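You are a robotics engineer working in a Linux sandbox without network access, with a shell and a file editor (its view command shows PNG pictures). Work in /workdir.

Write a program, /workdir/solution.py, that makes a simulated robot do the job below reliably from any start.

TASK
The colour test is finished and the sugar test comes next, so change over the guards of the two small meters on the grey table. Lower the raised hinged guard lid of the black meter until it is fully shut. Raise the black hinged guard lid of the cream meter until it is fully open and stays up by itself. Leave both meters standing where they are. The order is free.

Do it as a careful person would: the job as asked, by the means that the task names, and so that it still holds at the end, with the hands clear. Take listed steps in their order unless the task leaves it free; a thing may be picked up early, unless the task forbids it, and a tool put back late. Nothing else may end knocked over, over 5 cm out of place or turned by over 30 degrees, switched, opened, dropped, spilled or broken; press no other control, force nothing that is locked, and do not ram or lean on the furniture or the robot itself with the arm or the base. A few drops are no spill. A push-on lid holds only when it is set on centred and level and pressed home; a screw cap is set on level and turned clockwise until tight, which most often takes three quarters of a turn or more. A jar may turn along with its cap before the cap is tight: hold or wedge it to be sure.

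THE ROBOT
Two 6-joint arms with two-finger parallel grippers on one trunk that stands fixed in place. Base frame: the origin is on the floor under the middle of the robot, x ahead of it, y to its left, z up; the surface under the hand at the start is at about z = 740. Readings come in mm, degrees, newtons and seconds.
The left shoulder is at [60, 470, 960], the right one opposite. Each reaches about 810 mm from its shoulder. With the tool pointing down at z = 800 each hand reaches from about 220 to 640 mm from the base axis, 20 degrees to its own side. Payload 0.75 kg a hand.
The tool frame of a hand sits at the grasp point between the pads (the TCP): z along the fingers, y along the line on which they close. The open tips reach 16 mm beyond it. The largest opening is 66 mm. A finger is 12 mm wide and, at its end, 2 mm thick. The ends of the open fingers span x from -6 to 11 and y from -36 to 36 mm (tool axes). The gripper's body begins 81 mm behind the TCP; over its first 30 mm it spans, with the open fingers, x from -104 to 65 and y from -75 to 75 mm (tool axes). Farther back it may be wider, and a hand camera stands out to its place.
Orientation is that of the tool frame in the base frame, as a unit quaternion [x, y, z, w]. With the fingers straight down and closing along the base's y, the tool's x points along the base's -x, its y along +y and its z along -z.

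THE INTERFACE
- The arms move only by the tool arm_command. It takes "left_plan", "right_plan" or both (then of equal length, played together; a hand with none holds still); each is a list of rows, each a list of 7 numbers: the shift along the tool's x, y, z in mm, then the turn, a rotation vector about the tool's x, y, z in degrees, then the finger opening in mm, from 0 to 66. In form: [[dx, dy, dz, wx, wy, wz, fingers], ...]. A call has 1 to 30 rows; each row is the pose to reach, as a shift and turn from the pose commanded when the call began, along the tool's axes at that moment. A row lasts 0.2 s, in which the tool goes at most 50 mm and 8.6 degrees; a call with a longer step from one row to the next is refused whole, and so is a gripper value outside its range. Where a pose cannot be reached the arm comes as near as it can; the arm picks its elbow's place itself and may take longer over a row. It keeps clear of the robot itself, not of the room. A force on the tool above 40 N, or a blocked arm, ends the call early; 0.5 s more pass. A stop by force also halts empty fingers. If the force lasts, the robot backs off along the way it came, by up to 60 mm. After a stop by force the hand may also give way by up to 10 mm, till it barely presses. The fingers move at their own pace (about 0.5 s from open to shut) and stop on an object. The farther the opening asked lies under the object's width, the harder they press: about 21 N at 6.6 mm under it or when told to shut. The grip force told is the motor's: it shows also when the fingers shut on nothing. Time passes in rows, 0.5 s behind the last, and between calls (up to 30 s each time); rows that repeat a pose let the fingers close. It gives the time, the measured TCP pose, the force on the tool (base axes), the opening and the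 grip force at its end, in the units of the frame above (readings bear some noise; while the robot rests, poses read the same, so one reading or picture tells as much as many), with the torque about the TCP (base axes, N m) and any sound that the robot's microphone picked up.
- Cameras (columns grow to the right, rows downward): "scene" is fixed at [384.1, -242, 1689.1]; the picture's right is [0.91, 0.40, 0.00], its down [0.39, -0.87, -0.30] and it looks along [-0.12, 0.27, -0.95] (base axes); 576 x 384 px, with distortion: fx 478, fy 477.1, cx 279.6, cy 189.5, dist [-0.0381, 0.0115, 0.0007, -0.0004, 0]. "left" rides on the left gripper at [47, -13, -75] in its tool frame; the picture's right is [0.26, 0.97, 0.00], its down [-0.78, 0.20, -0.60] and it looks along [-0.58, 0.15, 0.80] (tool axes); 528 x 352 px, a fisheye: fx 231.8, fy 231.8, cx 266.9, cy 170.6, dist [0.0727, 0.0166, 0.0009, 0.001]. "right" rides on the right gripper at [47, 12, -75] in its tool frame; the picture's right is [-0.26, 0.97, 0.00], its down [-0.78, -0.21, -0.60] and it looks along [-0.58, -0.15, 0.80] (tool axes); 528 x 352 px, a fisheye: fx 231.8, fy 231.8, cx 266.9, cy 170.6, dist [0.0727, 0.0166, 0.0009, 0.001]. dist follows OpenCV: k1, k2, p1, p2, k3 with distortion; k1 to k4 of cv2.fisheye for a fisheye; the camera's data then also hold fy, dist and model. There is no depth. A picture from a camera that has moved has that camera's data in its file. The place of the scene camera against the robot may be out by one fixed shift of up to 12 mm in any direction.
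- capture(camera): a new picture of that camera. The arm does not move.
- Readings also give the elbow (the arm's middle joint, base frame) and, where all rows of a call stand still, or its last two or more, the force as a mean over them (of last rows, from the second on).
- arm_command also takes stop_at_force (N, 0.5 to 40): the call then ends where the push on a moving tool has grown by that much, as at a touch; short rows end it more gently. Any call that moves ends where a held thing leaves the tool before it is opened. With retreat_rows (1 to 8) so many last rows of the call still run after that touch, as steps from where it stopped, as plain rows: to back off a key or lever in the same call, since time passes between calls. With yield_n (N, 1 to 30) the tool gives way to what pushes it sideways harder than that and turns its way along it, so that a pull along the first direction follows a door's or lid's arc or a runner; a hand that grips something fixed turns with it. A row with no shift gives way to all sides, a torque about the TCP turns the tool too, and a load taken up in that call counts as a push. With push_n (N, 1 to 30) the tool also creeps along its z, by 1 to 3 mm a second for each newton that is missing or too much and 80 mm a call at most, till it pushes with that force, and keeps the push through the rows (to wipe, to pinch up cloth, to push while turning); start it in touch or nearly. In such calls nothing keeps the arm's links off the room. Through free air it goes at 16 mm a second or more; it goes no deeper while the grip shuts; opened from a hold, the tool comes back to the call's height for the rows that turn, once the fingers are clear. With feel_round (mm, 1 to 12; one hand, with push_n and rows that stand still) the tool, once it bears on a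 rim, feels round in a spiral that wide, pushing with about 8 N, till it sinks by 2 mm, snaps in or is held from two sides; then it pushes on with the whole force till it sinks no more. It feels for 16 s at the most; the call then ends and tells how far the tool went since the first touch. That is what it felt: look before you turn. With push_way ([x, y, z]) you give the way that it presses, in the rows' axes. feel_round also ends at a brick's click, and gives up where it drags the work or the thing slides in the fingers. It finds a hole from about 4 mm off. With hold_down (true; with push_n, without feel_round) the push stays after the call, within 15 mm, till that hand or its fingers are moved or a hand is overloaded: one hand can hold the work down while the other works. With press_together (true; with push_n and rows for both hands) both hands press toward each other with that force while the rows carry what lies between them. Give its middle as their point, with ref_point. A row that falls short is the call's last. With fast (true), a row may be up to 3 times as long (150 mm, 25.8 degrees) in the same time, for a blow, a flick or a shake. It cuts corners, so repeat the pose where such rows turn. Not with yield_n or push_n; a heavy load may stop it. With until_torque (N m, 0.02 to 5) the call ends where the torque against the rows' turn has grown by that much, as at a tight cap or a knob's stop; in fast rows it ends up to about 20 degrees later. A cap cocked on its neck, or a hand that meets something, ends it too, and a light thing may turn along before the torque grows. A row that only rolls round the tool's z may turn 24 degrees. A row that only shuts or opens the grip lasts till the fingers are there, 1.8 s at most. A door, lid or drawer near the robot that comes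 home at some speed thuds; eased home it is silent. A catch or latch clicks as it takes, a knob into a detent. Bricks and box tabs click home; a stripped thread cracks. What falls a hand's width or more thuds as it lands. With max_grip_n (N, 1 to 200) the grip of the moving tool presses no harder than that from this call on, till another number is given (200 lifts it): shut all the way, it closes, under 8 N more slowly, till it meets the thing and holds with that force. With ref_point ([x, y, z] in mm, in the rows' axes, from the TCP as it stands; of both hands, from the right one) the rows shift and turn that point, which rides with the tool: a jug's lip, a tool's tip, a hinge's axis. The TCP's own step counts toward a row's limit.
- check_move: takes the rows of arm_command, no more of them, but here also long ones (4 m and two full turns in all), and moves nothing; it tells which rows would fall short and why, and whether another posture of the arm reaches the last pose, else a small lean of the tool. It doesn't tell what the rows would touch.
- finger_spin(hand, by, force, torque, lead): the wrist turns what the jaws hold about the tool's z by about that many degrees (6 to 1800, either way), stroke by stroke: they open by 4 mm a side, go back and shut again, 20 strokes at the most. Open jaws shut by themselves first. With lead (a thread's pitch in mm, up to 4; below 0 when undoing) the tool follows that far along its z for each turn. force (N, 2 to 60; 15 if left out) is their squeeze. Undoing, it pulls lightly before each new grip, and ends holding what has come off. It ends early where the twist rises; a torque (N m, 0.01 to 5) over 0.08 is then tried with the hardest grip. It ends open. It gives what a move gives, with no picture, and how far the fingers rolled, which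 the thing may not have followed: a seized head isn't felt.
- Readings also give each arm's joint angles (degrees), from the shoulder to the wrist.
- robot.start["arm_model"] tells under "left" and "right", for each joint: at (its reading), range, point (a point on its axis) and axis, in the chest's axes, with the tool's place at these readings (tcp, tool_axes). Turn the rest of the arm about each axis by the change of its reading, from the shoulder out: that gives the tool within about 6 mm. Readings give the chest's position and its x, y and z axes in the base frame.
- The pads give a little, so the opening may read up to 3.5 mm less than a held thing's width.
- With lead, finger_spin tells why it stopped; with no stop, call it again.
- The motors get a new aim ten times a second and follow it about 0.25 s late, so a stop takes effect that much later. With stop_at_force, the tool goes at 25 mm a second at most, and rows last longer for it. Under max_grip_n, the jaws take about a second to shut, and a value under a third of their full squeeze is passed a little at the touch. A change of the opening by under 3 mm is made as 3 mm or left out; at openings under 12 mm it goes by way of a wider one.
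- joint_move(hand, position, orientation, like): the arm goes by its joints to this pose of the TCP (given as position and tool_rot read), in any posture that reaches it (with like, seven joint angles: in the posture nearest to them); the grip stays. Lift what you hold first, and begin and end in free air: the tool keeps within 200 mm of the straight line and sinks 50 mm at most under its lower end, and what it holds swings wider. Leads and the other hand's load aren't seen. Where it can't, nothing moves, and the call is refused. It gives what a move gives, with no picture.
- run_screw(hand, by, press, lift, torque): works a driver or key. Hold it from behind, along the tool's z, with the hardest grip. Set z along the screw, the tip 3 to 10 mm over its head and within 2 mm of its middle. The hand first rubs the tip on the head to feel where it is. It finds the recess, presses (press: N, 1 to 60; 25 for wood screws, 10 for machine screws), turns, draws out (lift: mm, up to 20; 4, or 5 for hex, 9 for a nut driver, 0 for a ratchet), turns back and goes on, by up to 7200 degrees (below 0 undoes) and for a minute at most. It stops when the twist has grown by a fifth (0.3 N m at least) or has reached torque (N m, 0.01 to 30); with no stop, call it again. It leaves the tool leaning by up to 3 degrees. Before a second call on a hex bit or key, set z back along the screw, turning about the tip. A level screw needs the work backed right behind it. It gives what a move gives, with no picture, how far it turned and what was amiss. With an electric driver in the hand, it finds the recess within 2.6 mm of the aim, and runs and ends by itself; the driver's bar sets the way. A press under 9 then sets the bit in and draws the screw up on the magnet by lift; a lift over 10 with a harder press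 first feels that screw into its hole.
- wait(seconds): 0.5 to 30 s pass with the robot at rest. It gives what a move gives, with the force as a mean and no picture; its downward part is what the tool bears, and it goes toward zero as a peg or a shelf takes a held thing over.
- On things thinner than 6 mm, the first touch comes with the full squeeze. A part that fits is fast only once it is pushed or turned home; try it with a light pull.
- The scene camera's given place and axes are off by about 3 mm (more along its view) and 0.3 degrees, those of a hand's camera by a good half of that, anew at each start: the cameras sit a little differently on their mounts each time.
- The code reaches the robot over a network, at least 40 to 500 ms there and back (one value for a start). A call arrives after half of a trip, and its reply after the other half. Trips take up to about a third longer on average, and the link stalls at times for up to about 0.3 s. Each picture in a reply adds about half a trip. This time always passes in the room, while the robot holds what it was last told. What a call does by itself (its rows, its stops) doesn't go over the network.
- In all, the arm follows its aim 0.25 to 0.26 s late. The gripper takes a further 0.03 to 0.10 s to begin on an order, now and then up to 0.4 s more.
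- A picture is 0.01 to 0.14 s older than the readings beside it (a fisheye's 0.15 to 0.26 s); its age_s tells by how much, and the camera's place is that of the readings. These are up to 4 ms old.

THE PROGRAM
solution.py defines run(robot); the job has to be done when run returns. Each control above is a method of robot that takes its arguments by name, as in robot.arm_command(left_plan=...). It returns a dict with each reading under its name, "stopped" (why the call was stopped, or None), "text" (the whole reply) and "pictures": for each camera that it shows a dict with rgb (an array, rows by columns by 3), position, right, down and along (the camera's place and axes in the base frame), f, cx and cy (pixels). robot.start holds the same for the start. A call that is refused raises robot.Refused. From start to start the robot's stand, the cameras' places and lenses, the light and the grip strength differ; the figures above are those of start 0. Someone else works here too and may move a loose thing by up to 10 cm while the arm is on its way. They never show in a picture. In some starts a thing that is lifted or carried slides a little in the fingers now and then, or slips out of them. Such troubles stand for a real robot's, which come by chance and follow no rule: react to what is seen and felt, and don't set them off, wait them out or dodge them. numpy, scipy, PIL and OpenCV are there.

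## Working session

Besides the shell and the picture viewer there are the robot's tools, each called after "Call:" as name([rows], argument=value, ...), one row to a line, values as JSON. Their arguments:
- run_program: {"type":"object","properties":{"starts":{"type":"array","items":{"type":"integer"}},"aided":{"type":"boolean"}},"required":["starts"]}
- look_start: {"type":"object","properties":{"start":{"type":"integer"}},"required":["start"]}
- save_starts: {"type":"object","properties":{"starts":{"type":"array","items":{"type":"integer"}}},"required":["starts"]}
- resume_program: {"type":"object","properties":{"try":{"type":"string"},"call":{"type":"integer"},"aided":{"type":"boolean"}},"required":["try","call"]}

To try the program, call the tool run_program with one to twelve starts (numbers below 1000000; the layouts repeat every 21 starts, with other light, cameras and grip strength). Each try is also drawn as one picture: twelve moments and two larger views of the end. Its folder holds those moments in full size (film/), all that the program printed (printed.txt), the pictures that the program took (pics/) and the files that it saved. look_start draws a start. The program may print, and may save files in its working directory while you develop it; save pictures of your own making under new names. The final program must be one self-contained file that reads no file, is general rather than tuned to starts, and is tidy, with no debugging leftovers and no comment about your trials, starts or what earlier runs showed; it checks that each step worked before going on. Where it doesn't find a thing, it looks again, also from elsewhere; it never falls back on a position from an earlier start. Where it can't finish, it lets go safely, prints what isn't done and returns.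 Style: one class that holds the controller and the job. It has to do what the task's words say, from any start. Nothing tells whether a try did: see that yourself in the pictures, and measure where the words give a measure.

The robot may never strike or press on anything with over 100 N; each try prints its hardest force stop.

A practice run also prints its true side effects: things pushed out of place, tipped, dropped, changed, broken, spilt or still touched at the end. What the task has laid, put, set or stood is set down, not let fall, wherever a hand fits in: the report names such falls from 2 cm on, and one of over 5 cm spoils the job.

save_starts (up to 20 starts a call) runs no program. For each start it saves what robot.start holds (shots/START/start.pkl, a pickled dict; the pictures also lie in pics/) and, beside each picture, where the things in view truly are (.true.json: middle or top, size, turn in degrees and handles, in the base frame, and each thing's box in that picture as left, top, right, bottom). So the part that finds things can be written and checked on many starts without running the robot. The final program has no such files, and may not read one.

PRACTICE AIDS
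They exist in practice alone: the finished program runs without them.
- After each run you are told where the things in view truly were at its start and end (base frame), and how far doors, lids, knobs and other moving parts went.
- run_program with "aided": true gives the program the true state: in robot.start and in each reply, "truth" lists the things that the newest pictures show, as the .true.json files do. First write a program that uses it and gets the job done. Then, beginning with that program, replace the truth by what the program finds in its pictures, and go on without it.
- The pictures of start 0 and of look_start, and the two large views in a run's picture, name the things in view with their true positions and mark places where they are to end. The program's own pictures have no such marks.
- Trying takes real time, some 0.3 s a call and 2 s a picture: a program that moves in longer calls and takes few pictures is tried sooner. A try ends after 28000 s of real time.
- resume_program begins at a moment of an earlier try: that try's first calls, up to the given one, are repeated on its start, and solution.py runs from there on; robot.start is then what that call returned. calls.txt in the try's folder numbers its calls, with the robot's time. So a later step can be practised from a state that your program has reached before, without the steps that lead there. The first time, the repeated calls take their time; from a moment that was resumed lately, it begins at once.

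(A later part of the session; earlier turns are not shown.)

Call:
run_program(starts=[233,226,254,216,225,224,228,247,223,214,201,205])

```text
start 233: the program ran to its end; ended at 173 s after 70 calls; force stops 0; side effects: none; picture: runs/017_start233/film.png
truly, at the start (base frame, mm): colour meter lid middle [430.0, -150.0, 903.0], turned to 115.0 degrees (shut 0.0, open 115.0); refractometer lid middle [368.0, 120.0, 820.0], turned to -0.0 degrees (shut 0.0, open 110.0); refractometer zero button middle [328.0, 45.0, 788.0], slid to -0.0 (shut 0.0, open 4.0); refractometer read button middle [328.0, -5.0, 788.0], slid to -0.0 (shut 0.0, open 4.0); refractometer power switch middle [390.0, 20.0, 798.0], turned to 0.0 degrees (shut 0.0, open 90.0); colour meter power switch middle [383.0, -250.0, 803.0], turned to 0.0 degrees (shut 0.0, open 90.0); colour meter read button middle [325.0, -250.0, 793.0], slid to -0.0 (shut 0.0, open 4.0); refractometer middle [380.0, 70.0, 783.0], turned -90.0 degrees; colour meter middle [401.0, -200.0, 794.0], turned -90.0 degrees
truly, at the end (base frame, mm): colour meter lid middle [367.0, -150.0, 836.0], turned to -0.0 degrees (shut 0.0, open 115.0); refractometer lid middle [440.0, 120.0, 884.0], turned to 110.0 degrees (shut 0.0, open 110.0); colour meter read button middle [324.0, -251.0, 793.0], slid to -0.0 (shut 0.0, open 4.0); colour meter power switch middle [382.0, -250.0, 803.0], turned to 0.0 degrees (shut 0.0, open 90.0); colour meter middle [399.0, -199.0, 794.0], turned -89.0 degrees
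truly, parts that move: colour meter lid turns from 0 (shut) to 115 (open) degrees: 115 at the start, -0 to 115 on the way, -0 at the end; refractometer lid turns from 0 (shut) to 110 (open) degrees: -0 at the start, -0 to 110 on the way, 110 at the end; refractometer zero button slides from 0 (shut) to 4 (open) mm: -0 at the start, -0 to -0 on the way, -0 at the end; refractometer read button slides from 0 (shut) to 4 (open) mm: -0 at the start, -0 to -0 on the way, -0 at the end; refractometer power switch turns from 0 (shut) to 90 (open) degrees: 0 at the start, 0 to 0 on the way, 0 at the end; colour meter power switch turns from 0 (shut) to 90 (open) degrees: 0 at the start, 0 to 0 on the way, 0 at the end; colour meter read button slides from 0 (shut) to 4 (open) mm: -0 at the start, -0 to -0 on the way, -0 at the end
The lid of the black meter is fully shut.
The lid of the cream meter is fully open.

start 226: the program ran to its end; ended at 166 s after 67 calls; force stops 0; side effects: none; picture: runs/017_start226/film.png
truly, at the start (base frame, mm): colour meter lid middle [430.0, -150.0, 903.0], turned to 115.0 degrees (shut 0.0, open 115.0); refractometer lid middle [368.0, 120.0, 820.0], turned to -0.0 degrees (shut 0.0, open 110.0); refractometer zero button middle [328.0, 45.0, 788.0], slid to -0.0 (shut 0.0, open 4.0); refractometer power switch middle [390.0, 20.0, 798.0], turned to 0.0 degrees (shut 0.0, open 90.0); refractometer read button middle [328.0, -5.0, 788.0], slid to -0.0 (shut 0.0, open 4.0); refractometer middle [380.0, 70.0, 783.0], turned -90.0 degrees; colour meter power switch middle [383.0, -250.0, 803.0], turned to 0.0 degrees (shut 0.0, open 90.0); colour meter read button middle [325.0, -250.0, 793.0], slid to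 -0.0 (shut 0.0, open 4.0); colour meter middle [401.0, -200.0, 794.0], turned -90.0 degrees
truly, at the end (base frame, mm): colour meter lid middle [369.0, -150.0, 836.0], turned to -0.0 degrees (shut 0.0, open 115.0); refractometer lid middle [440.0, 120.0, 884.0], turned to 110.0 degrees (shut 0.0, open 110.0); colour meter power switch middle [383.0, -250.0, 803.0], turned to 0.0 degrees (shut 0.0, open 90.0); colour meter read button middle [325.0, -250.0, 793.0], slid to -0.0 (shut 0.0, open 4.0); colour meter middle [401.0, -200.0, 794.0], turned -90.0 degrees
truly, parts that move: colour meter lid turns from 0 (shut) to 115 (open) degrees: 115 at the start, -0 to 115 on the way, -0 at the end; refractometer lid turns from 0 (shut) to 110 (open) degrees: -0 at the start, -0 to 110 on the way, 110 at the end; refractometer zero button slides from 0 (shut) to 4 (open) mm: -0 at the start, -0 to -0 on the way, -0 at the end; refractometer power switch turns from 0 (shut) to 90 (open) degrees: 0 at the start, 0 to 0 on the way, 0 at the end; refractometer read button slides from 0 (shut) to 4 (open) mm: -0 at the start, -0 to -0 on the way, -0 at the end; colour meter power switch turns from 0 (shut) to 90 (open) degrees: 0 at the start, 0 to 0 on the way, 0 at the end; colour meter read button slides from 0 (shut) to 4 (open) mm: -0 at the start, -0 to -0 on the way, -0 at the end
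The lid of the black meter is fully shut.
The lid of the cream meter is fully open.

start 254: the program ran to its end; ended at 162 s after 71 calls; force stops 0; side effects: none; picture: runs/017_start254/film.png
truly, at the start (base frame, mm): colour meter lid middle [430.0, -150.0, 903.0], turned to 115.0 degrees (shut 0.0, open 115.0); refractometer lid middle [368.0, 120.0, 820.0], turned to -0.0 degrees (shut 0.0, open 110.0); colour meter power switch middle [383.0, -250.0, 803.0], turned to 0.0 degrees (shut 0.0, open 90.0); colour meter read button middle [325.0, -250.0, 793.0], slid to -0.0 (shut 0.0, open 4.0); colour meter middle [401.0, -200.0, 794.0], turned -90.0 degrees; refractometer read button middle [328.0, -5.0, 788.0], slid to -0.0 (shut 0.0, open 4.0); refractometer power switch middle [390.0, 20.0, 798.0], turned to 0.0 degrees (shut 0.0, open 90.0); refractometer zero button middle [328.0, 45.0, 788.0], slid to -0.0 (shut 0.0, open 4.0); refractometer middle [380.0, 70.0, 783.0], turned -90.0 degrees
truly, at the end (base frame, mm): colour meter lid middle [364.0, -150.0, 836.0], turned to -0.0 degrees (shut 0.0, open 115.0); refractometer lid middle [440.0, 120.0, 884.0], turned to 110.0 degrees (shut 0.0, open 110.0); colour meter read button middle [323.0, -251.0, 793.0], slid to -0.0 (shut 0.0, open 4.0); colour meter power switch middle [381.0, -249.0, 803.0], turned to 0.0 degrees (shut 0.0, open 90.0); colour meter middle [398.0, -198.0, 794.0], turned -88.0 degrees
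truly, parts that move: colour meter lid turns from 0 (shut) to 115 (open) degrees: 115 at the start, -0 to 115 on the way, -0 at the end; refractometer lid turns from 0 (shut) to 110 (open) degrees: -0 at the start, -0 to 110 on the way, 110 at the end; colour meter power switch turns from 0 (shut) to 90 (open) degrees: 0 at the start, 0 to 0 on the way, 0 at the end; colour meter read button slides from 0 (shut) to 4 (open) mm: -0 at the start, -0 to -0 on the way, -0 at the end; refractometer read button slides from 0 (shut) to 4 (open) mm: -0 at the start, -0 to -0 on the way, -0 at the end; refractometer power switch turns from 0 (shut) to 90 (open) degrees: 0 at the start, 0 to 0 on the way, 0 at the end; refractometer zero button slides from 0 (shut) to 4 (open) mm: -0 at the start, -0 to -0 on the way, -0 at the end
The lid of the black meter is fully shut.
The lid of the cream meter is fully open.

start 216: the program ran to its end; ended at 160 s after 67 calls; force stops 0; side effects: none; picture: runs/017_start216/film.png
truly, at the start (base frame, mm): colour meter lid middle [430.0, -200.0, 903.0], turned to 115.0 degrees (shut 0.0, open 115.0); refractometer lid middle [368.0, 70.0, 820.0], turned to -0.0 degrees (shut 0.0, open 110.0); refractometer zero button middle [328.0, -5.0, 788.0], slid to -0.0 (shut 0.0, open 4.0); refractometer power switch middle [390.0, -30.0, 798.0], turned to 0.0 degrees (shut 0.0, open 90.0); refractometer middle [380.0, 20.0, 783.0], turned -90.0 degrees; refractometer read button middle [328.0, -55.0, 788.0], slid to -0.0 (shut 0.0, open 4.0); colour meter power switch middle [383.0, -300.0, 803.0], turned to 0.0 degrees (shut 0.0, open 90.0); colour meter read button middle [325.0, -300.0, 793.0], slid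 to -0.0 (shut 0.0, open 4.0); colour meter middle [401.0, -250.0, 794.0], turned -90.0 degrees
truly, at the end (base frame, mm): colour meter lid middle [366.0, -200.0, 836.0], turned to -0.0 degrees (shut 0.0, open 115.0); refractometer lid middle [440.0, 70.0, 884.0], turned to 110.0 degrees (shut 0.0, open 110.0); colour meter read button middle [324.0, -300.0, 793.0], slid to -0.0 (shut 0.0, open 4.0); colour meter power switch middle [382.0, -299.0, 803.0], turned to 0.0 degrees (shut 0.0, open 90.0); colour meter middle [399.0, -249.0, 794.0], turned -89.0 degrees
truly, parts that move: colour meter lid turns from 0 (shut) to 115 (open) degrees: 115 at the start, -0 to 115 on the way, -0 at the end; refractometer lid turns from 0 (shut) to 110 (open) degrees: -0 at the start, -0 to 110 on the way, 110 at the end; refractometer zero button slides from 0 (shut) to 4 (open) mm: -0 at the start, -0 to -0 on the way, -0 at the end; refractometer power switch turns from 0 (shut) to 90 (open) degrees: 0 at the start, 0 to 0 on the way, 0 at the end; refractometer read button slides from 0 (shut) to 4 (open) mm: -0 at the start, -0 to -0 on the way, -0 at the end; colour meter power switch turns from 0 (shut) to 90 (open) degrees: 0 at the start, 0 to 0 on the way, 0 at the end; colour meter read button slides from 0 (shut) to 4 (open) mm: -0 at the start, -0 to -0 on the way, -0 at the end
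The lid of the black meter is fully shut.
The lid of the cream meter is fully open.

start 225: the program ran to its end; ended at 176 s after 67 calls; force stops 0; side effects: none; picture: runs/017_start225/film.png
truly, at the start (base frame, mm): colour meter lid middle [430.0, -150.0, 903.0], turned to 115.0 degrees (shut 0.0, open 115.0); refractometer lid middle [368.0, 120.0, 820.0], turned to -0.0 degrees (shut 0.0, open 110.0); colour meter power switch middle [383.0, -250.0, 803.0], turned to 0.0 degrees (shut 0.0, open 90.0); colour meter read button middle [325.0, -250.0, 793.0], slid to -0.0 (shut 0.0, open 4.0); refractometer zero button middle [328.0, 45.0, 788.0], slid to -0.0 (shut 0.0, open 4.0); refractometer power switch middle [390.0, 20.0, 798.0], turned to 0.0 degrees (shut 0.0, open 90.0); colour meter middle [401.0, -200.0, 794.0], turned -90.0 degrees; refractometer read button middle [328.0, -5.0, 788.0], slid to -0.0 (shut 0.0, open 4.0); refractometer middle [380.0, 70.0, 783.0], turned -90.0 degrees
truly, at the end (base frame, mm): colour meter lid middle [369.0, -150.0, 836.0], turned to -0.0 degrees (shut 0.0, open 115.0); refractometer lid middle [440.0, 120.0, 884.0], turned to 110.0 degrees (shut 0.0, open 110.0); colour meter power switch middle [383.0, -250.0, 803.0], turned to 0.0 degrees (shut 0.0, open 90.0); colour meter read button middle [325.0, -250.0, 793.0], slid to -0.0 (shut 0.0, open 4.0); colour meter middle [401.0, -200.0, 794.0], turned -90.0 degrees
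truly, parts that move: colour meter lid turns from 0 (shut) to 115 (open) degrees: 115 at the start, -0 to 115 on the way, -0 at the end; refractometer lid turns from 0 (shut) to 110 (open) degrees: -0 at the start, -0 to 110 on the way, 110 at the end; colour meter power switch turns from 0 (shut) to 90 (open) degrees: 0 at the start, 0 to 0 on the way, 0 at the end; colour meter read button slides from 0 (shut) to 4 (open) mm: -0 at the start, -0 to -0 on the way, -0 at the end; refractometer zero button slides from 0 (shut) to 4 (open) mm: -0 at the start, -0 to -0 on the way, -0 at the end; refractometer power switch turns from 0 (shut) to 90 (open) degrees: 0 at the start, 0 to 0 on the way, 0 at the end; refractometer read button slides from 0 (shut) to 4 (open) mm: -0 at the start, -0 to -0 on the way, -0 at the end
The lid of the black meter is fully shut.
The lid of the cream meter is fully open.

start 224: the program ran to its end; ended at 172 s after 73 calls; force stops 0; side effects: none; picture: runs/017_start224/film.png
truly, at the start (base frame, mm): colour meter lid middle [430.0, -150.0, 903.0], turned to 115.0 degrees (shut 0.0, open 115.0); refractometer lid middle [368.0, 120.0, 820.0], turned to -0.0 degrees (shut 0.0, open 110.0); refractometer zero button middle [328.0, 45.0, 788.0], slid to -0.0 (shut 0.0, open 4.0); refractometer power switch middle [390.0, 20.0, 798.0], turned to 0.0 degrees (shut 0.0, open 90.0); refractometer read button middle [328.0, -5.0, 788.0], slid to -0.0 (shut 0.0, open 4.0); refractometer middle [380.0, 70.0, 783.0], turned -90.0 degrees; colour meter power switch middle [383.0, -250.0, 803.0], turned to 0.0 degrees (shut 0.0, open 90.0); colour meter read button middle [325.0, -250.0, 793.0], slid to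 -0.0 (shut 0.0, open 4.0); colour meter middle [401.0, -200.0, 794.0], turned -90.0 degrees
truly, at the end (base frame, mm): colour meter lid middle [370.0, -150.0, 836.0], turned to -0.0 degrees (shut 0.0, open 115.0); refractometer lid middle [440.0, 120.0, 884.0], turned to 110.0 degrees (shut 0.0, open 110.0); colour meter read button middle [325.0, -250.0, 793.0], slid to -0.0 (shut 0.0, open 4.0); colour meter power switch middle [383.0, -250.0, 803.0], turned to 0.0 degrees (shut 0.0, open 90.0); colour meter middle [401.0, -200.0, 794.0], turned -90.0 degrees
truly, parts that move: colour meter lid turns from 0 (shut) to 115 (open) degrees: 115 at the start, -0 to 115 on the way, -0 at the end; refractometer lid turns from 0 (shut) to 110 (open) degrees: -0 at the start, -0 to 110 on the way, 110 at the end; refractometer zero button slides from 0 (shut) to 4 (open) mm: -0 at the start, -0 to -0 on the way, -0 at the end; refractometer power switch turns from 0 (shut) to 90 (open) degrees: 0 at the start, 0 to 0 on the way, 0 at the end; refractometer read button slides from 0 (shut) to 4 (open) mm: -0 at the start, -0 to -0 on the way, -0 at the end; colour meter power switch turns from 0 (shut) to 90 (open) degrees: 0 at the start, 0 to 0 on the way, 0 at the end; colour meter read button slides from 0 (shut) to 4 (open) mm: -0 at the start, -0 to -0 on the way, -0 at the end
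The lid of the black meter is fully shut.
The lid of the cream meter is fully open.

start 228: the program ran to its end; ended at 157 s after 67 calls; force stops 0; side effects: none; picture: runs/017_start228/film.png
truly, at the start (base frame, mm): colour meter lid middle [430.0, -150.0, 903.0], turned to 115.0 degrees (shut 0.0, open 115.0); refractometer lid middle [368.0, 120.0, 820.0], turned to -0.0 degrees (shut 0.0, open 110.0); colour meter power switch middle [383.0, -250.0, 803.0], turned to 0.0 degrees (shut 0.0, open 90.0); colour meter read button middle [325.0, -250.0, 793.0], slid to -0.0 (shut 0.0, open 4.0); refractometer zero button middle [328.0, 45.0, 788.0], slid to -0.0 (shut 0.0, open 4.0); colour meter middle [401.0, -200.0, 794.0], turned -90.0 degrees; refractometer power switch middle [390.0, 20.0, 798.0], turned to 0.0 degrees (shut 0.0, open 90.0); refractometer middle [380.0, 70.0, 783.0], turned -90.0 degrees; refractometer read button middle [328.0, -5.0, 788.0], slid to -0.0 (shut 0.0, open 4.0)
truly, at the end (base frame, mm): colour meter lid middle [369.0, -150.0, 836.0], turned to -0.0 degrees (shut 0.0, open 115.0); refractometer lid middle [441.0, 120.0, 884.0], turned to 110.0 degrees (shut 0.0, open 110.0); colour meter power switch middle [383.0, -250.0, 803.0], turned to 0.0 degrees (shut 0.0, open 90.0); colour meter read button middle [325.0, -250.0, 793.0], slid to -0.0 (shut 0.0, open 4.0); colour meter middle [401.0, -200.0, 794.0], turned -90.0 degrees
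truly, parts that move: colour meter lid turns from 0 (shut) to 115 (open) degrees: 115 at the start, -0 to 115 on the way, -0 at the end; refractometer lid turns from 0 (shut) to 110 (open) degrees: -0 at the start, -0 to 110 on the way, 110 at the end; colour meter power switch turns from 0 (shut) to 90 (open) degrees: 0 at the start, 0 to 0 on the way, 0 at the end; colour meter read button slides from 0 (shut) to 4 (open) mm: -0 at the start, -0 to -0 on the way, -0 at the end; refractometer zero button slides from 0 (shut) to 4 (open) mm: -0 at the start, -0 to -0 on the way, -0 at the end; refractometer power switch turns from 0 (shut) to 90 (open) degrees: 0 at the start, 0 to 0 on the way, 0 at the end; refractometer read button slides from 0 (shut) to 4 (open) mm: -0 at the start, -0 to -0 on the way, -0 at the end
The lid of the black meter is fully shut.
The lid of the cream meter is fully open.

start 247: the program ran to its end; ended at 155 s after 66 calls; force stops 0; side effects: none; picture: runs/017_start247/film.png
truly, at the start (base frame, mm): colour meter lid middle [430.0, -150.0, 903.0], turned to 115.0 degrees (shut 0.0, open 115.0); refractometer lid middle [368.0, 120.0, 820.0], turned to -0.0 degrees (shut 0.0, open 110.0); refractometer zero button middle [328.0, 45.0, 788.0], slid to -0.0 (shut 0.0, open 4.0); refractometer power switch middle [390.0, 20.0, 798.0], turned to 0.0 degrees (shut 0.0, open 90.0); refractometer middle [380.0, 70.0, 783.0], turned -90.0 degrees; refractometer read button middle [328.0, -5.0, 788.0], slid to -0.0 (shut 0.0, open 4.0); colour meter read button middle [325.0, -250.0, 793.0], slid to -0.0 (shut 0.0, open 4.0); colour meter power switch middle [383.0, -250.0, 803.0], turned to 0.0 degrees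 (shut 0.0, open 90.0); colour meter middle [401.0, -200.0, 794.0], turned -90.0 degrees
truly, at the end (base frame, mm): colour meter lid middle [369.0, -150.0, 836.0], turned to -0.0 degrees (shut 0.0, open 115.0); refractometer lid middle [440.0, 120.0, 884.0], turned to 110.0 degrees (shut 0.0, open 110.0); colour meter power switch middle [383.0, -250.0, 803.0], turned to 0.0 degrees (shut 0.0, open 90.0); colour meter read button middle [325.0, -250.0, 793.0], slid to -0.0 (shut 0.0, open 4.0); colour meter middle [401.0, -200.0, 794.0], turned -90.0 degrees
truly, parts that move: colour meter lid turns from 0 (shut) to 115 (open) degrees: 115 at the start, -0 to 115 on the way, -0 at the end; refractometer lid turns from 0 (shut) to 110 (open) degrees: -0 at the start, -0 to 110 on the way, 110 at the end; refractometer zero button slides from 0 (shut) to 4 (open) mm: -0 at the start, -0 to -0 on the way, -0 at the end; refractometer power switch turns from 0 (shut) to 90 (open) degrees: 0 at the start, 0 to 0 on the way, 0 at the end; refractometer read button slides from 0 (shut) to 4 (open) mm: -0 at the start, -0 to -0 on the way, -0 at the end; colour meter read button slides from 0 (shut) to 4 (open) mm: -0 at the start, -0 to -0 on the way, -0 at the end; colour meter power switch turns from 0 (shut) to 90 (open) degrees: 0 at the start, 0 to 0 on the way, 0 at the end
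The lid of the black meter is fully shut.
The lid of the cream meter is fully open.

start 223: the program ran to its end; ended at 188 s after 70 calls; force stops 0; side effects: none; picture: runs/017_start223/film.png
truly, at the start (base frame, mm): colour meter lid middle [480.0, -150.0, 903.0], turned to 115.0 degrees (shut 0.0, open 115.0); refractometer lid middle [418.0, 120.0, 820.0], turned to -0.0 degrees (shut 0.0, open 110.0); refractometer zero button middle [378.0, 45.0, 788.0], slid to -0.0 (shut 0.0, open 4.0); refractometer power switch middle [440.0, 20.0, 798.0], turned to 0.0 degrees (shut 0.0, open 90.0); refractometer read button middle [378.0, -5.0, 788.0], slid to -0.0 (shut 0.0, open 4.0); refractometer middle [430.0, 70.0, 783.0], turned -90.0 degrees; colour meter read button middle [375.0, -250.0, 793.0], slid to -0.0 (shut 0.0, open 4.0); colour meter power switch middle [433.0, -250.0, 803.0], turned to 0.0 degrees (shut 0.0, open 90.0); colour meter middle [451.0, -200.0, 794.0], turned -90.0 degrees
truly, at the end (base frame, mm): colour meter lid middle [420.0, -150.0, 836.0], turned to -0.0 degrees (shut 0.0, open 115.0); refractometer lid middle [490.0, 120.0, 884.0], turned to 110.0 degrees (shut 0.0, open 110.0); colour meter read button middle [375.0, -250.0, 793.0], slid to -0.0 (shut 0.0, open 4.0); colour meter power switch middle [433.0, -250.0, 803.0], turned to 0.0 degrees (shut 0.0, open 90.0); colour meter middle [451.0, -200.0, 794.0], turned -90.0 degrees
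truly, parts that move: colour meter lid turns from 0 (shut) to 115 (open) degrees: 115 at the start, -0 to 115 on the way, -0 at the end; refractometer lid turns from 0 (shut) to 110 (open) degrees: -0 at the start, -0 to 110 on the way, 110 at the end; refractometer zero button slides from 0 (shut) to 4 (open) mm: -0 at the start, -0 to -0 on the way, -0 at the end; refractometer power switch turns from 0 (shut) to 90 (open) degrees: 0 at the start, 0 to 0 on the way, 0 at the end; refractometer read button slides from 0 (shut) to 4 (open) mm: -0 at the start, -0 to -0 on the way, -0 at the end; colour meter read button slides from 0 (shut) to 4 (open) mm: -0 at the start, -0 to -0 on the way, -0 at the end; colour meter power switch turns from 0 (shut) to 90 (open) degrees: 0 at the start, 0 to 0 on the way, 0 at the end
The lid of the black meter is fully shut.
The lid of the cream meter is fully open.

start 214: the program ran to its end; ended at 172 s after 68 calls; force stops 0; side effects: none; picture: runs/017_start214/film.png
truly, at the start (base frame, mm): colour meter lid middle [480.0, -150.0, 903.0], turned to 115.0 degrees (shut 0.0, open 115.0); refractometer lid middle [418.0, 120.0, 820.0], turned to -0.0 degrees (shut 0.0, open 110.0); refractometer zero button middle [378.0, 45.0, 788.0], slid to -0.0 (shut 0.0, open 4.0); colour meter read button middle [375.0, -250.0, 793.0], slid to -0.0 (shut 0.0, open 4.0); refractometer read button middle [378.0, -5.0, 788.0], slid to -0.0 (shut 0.0, open 4.0); colour meter power switch middle [433.0, -250.0, 803.0], turned to 0.0 degrees (shut 0.0, open 90.0); refractometer power switch middle [440.0, 20.0, 798.0], turned to 0.0 degrees (shut 0.0, open 90.0); colour meter middle [451.0, -200.0,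 794.0], turned -90.0 degrees; refractometer middle [430.0, 70.0, 783.0], turned -90.0 degrees
truly, at the end (base frame, mm): colour meter lid middle [419.0, -150.0, 836.0], turned to -0.0 degrees (shut 0.0, open 115.0); refractometer lid middle [490.0, 120.0, 884.0], turned to 110.0 degrees (shut 0.0, open 110.0); colour meter read button middle [375.0, -250.0, 793.0], slid to -0.0 (shut 0.0, open 4.0); colour meter power switch middle [433.0, -250.0, 803.0], turned to 0.0 degrees (shut 0.0, open 90.0); colour meter middle [451.0, -200.0, 794.0], turned -90.0 degrees
truly, parts that move: colour meter lid turns from 0 (shut) to 115 (open) degrees: 115 at the start, -0 to 115 on the way, -0 at the end; refractometer lid turns from 0 (shut) to 110 (open) degrees: -0 at the start, -0 to 110 on the way, 110 at the end; refractometer zero button slides from 0 (shut) to 4 (open) mm: -0 at the start, -0 to -0 on the way, -0 at the end; colour meter read button slides from 0 (shut) to 4 (open) mm: -0 at the start, -0 to -0 on the way, -0 at the end; refractometer read button slides from 0 (shut) to 4 (open) mm: -0 at the start, -0 to -0 on the way, -0 at the end; colour meter power switch turns from 0 (shut) to 90 (open) degrees: 0 at the start, 0 to 0 on the way, 0 at the end; refractometer power switch turns from 0 (shut) to 90 (open) degrees: 0 at the start, 0 to 0 on the way, 0 at the end
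The lid of the black meter is fully shut.
The lid of the cream meter is fully open.

start 201: the program ran to its end; ended at 178 s after 68 calls; force stops 0; side effects: none; picture: runs/017_start201/film.png
truly, at the start (base frame, mm): colour meter lid middle [430.0, -150.0, 903.0], turned to 115.0 degrees (shut 0.0, open 115.0); refractometer lid middle [368.0, 120.0, 820.0], turned to -0.0 degrees (shut 0.0, open 110.0); colour meter power switch middle [383.0, -250.0, 803.0], turned to 0.0 degrees (shut 0.0, open 90.0); colour meter read button middle [325.0, -250.0, 793.0], slid to -0.0 (shut 0.0, open 4.0); colour meter middle [401.0, -200.0, 794.0], turned -90.0 degrees; refractometer zero button middle [328.0, 45.0, 788.0], slid to -0.0 (shut 0.0, open 4.0); refractometer power switch middle [390.0, 20.0, 798.0], turned to 0.0 degrees (shut 0.0, open 90.0); refractometer middle [380.0, 70.0, 783.0], turned -90.0 degrees; refractometer read button middle [328.0, -5.0, 788.0], slid to -0.0 (shut 0.0, open 4.0)
truly, at the end (base frame, mm): colour meter lid middle [369.0, -150.0, 836.0], turned to -0.0 degrees (shut 0.0, open 115.0); refractometer lid middle [440.0, 120.0, 884.0], turned to 110.0 degrees (shut 0.0, open 110.0); colour meter read button middle [325.0, -250.0, 793.0], slid to -0.0 (shut 0.0, open 4.0); colour meter power switch middle [383.0, -250.0, 803.0], turned to 0.0 degrees (shut 0.0, open 90.0); colour meter middle [401.0, -200.0, 794.0], turned -90.0 degrees
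truly, parts that move: colour meter lid turns from 0 (shut) to 115 (open) degrees: 115 at the start, -0 to 115 on the way, -0 at the end; refractometer lid turns from 0 (shut) to 110 (open) degrees: -0 at the start, -0 to 110 on the way, 110 at the end; colour meter power switch turns from 0 (shut) to 90 (open) degrees: 0 at the start, 0 to 0 on the way, 0 at the end; colour meter read button slides from 0 (shut) to 4 (open) mm: -0 at the start, -0 to -0 on the way, -0 at the end; refractometer zero button slides from 0 (shut) to 4 (open) mm: -0 at the start, -0 to -0 on the way, -0 at the end; refractometer power switch turns from 0 (shut) to 90 (open) degrees: 0 at the start, 0 to 0 on the way, 0 at the end; refractometer read button slides from 0 (shut) to 4 (open) mm: -0 at the start, -0 to -0 on the way, -0 at the end
The lid of the black meter is fully shut.
The lid of the cream meter is fully open.

start 205: the program ran to its end; ended at 164 s after 70 calls; force stops 0; side effects: none; picture: runs/017_start205/film.png
truly, at the start (base frame, mm): colour meter lid middle [430.0, -150.0, 903.0], turned to 115.0 degrees (shut 0.0, open 115.0); refractometer lid middle [368.0, 120.0, 820.0], turned to -0.0 degrees (shut 0.0, open 110.0); refractometer zero button middle [328.0, 45.0, 788.0], slid to -0.0 (shut 0.0, open 4.0); refractometer power switch middle [390.0, 20.0, 798.0], turned to 0.0 degrees (shut 0.0, open 90.0); refractometer middle [380.0, 70.0, 783.0], turned -90.0 degrees; refractometer read button middle [328.0, -5.0, 788.0], slid to -0.0 (shut 0.0, open 4.0); colour meter middle [401.0, -200.0, 794.0], turned -90.0 degrees
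truly, at the end (base frame, mm): colour meter lid middle [369.0, -150.0, 836.0], turned to -0.0 degrees (shut 0.0, open 115.0); refractometer lid middle [440.0, 120.0, 884.0], turned to 110.0 degrees (shut 0.0, open 110.0); colour meter power switch middle [383.0, -250.0, 803.0], turned to 0.0 degrees (shut 0.0, open 90.0); colour meter read button middle [325.0, -250.0, 793.0], slid to -0.0 (shut 0.0, open 4.0); colour meter middle [401.0, -200.0, 794.0], turned -90.0 degrees
truly, parts that move: colour meter lid turns from 0 (shut) to 115 (open) degrees: 115 at the start, -0 to 115 on the way, -0 at the end; refractometer lid turns from 0 (shut) to 110 (open) degrees: -0 at the start, -0 to 110 on the way, 110 at the end; refractometer zero button slides from 0 (shut) to 4 (open) mm: -0 at the start, -0 to -0 on the way, -0 at the end; refractometer power switch turns from 0 (shut) to 90 (open) degrees: 0 at the start, 0 to 0 on the way, 0 at the end; refractometer read button slides from 0 (shut) to 4 (open) mm: -0 at the start, -0 to -0 on the way, -0 at the end; colour meter read button slides from 0 (shut) to 4 (open) mm: -0 at the start, -0 to -0 on the way, -0 at the end; colour meter power switch turns from 0 (shut) to 90 (open) degrees: 0 at the start, 0 to 0 on the way, 0 at the end
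The lid of the black meter is fully shut.
The lid of the cream meter is fully open.
```

```bash
cd /workdir && md5sum solution.py && wc -l solution.py && python3 -c "import ast;t=ast.parse(open('solution.py').read());print([(type(n).__name__,getattr(n,'name','')) for n in t.body if isinstance(n,(ast.ClassDef,ast.FunctionDef))])" && grep -nE "open\(|truth|pickle|np\.load|imwrite|\.save" solution.py; ls
```

```text
70e3bd76e60741e26e69582652d30109  solution.py
663 solution.py
[('FunctionDef', 'unit'), ('FunctionDef', 'rigid'), ('FunctionDef', 'turn'), ('FunctionDef', 'apply'), ('FunctionDef', 'moved'), ('FunctionDef', 'step_between'), ('FunctionDef', 'yaw_of'), ('FunctionDef', 'line'), ('FunctionDef', 'box'), ('FunctionDef', 'plate'), ('FunctionDef', 'disc'), ('FunctionDef', 'tube'), ('FunctionDef', 'guard'), ('FunctionDef', 'meter_model'), ('FunctionDef', 'lid_pose'), ('FunctionDef', 'trace'), ('FunctionDef', 'make_view'), ('FunctionDef', 'project'), ('FunctionDef', 'sample'), ('FunctionDef', 'green_spots'), ('FunctionDef', 'likeness'), ('FunctionDef', 'match_edges'), ('FunctionDef', 'fit_edges'), ('FunctionDef', 'lid_score'), ('FunctionDef', 'outline_score'), ('FunctionDef', 'best_fit'), ('FunctionDef', 'likeliest'), ('FunctionDef', 'tilted'), ('FunctionDef', 'find_meter'), ('FunctionDef', 'track_meter'), ('FunctionDef', 'guesses_anywhere'), ('FunctionDef', 'guesses_near'), ('ClassDef', 'GuardChange'), ('FunctionDef', 'run')]
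dev
pics
runs
shots
solution.py
start0
```

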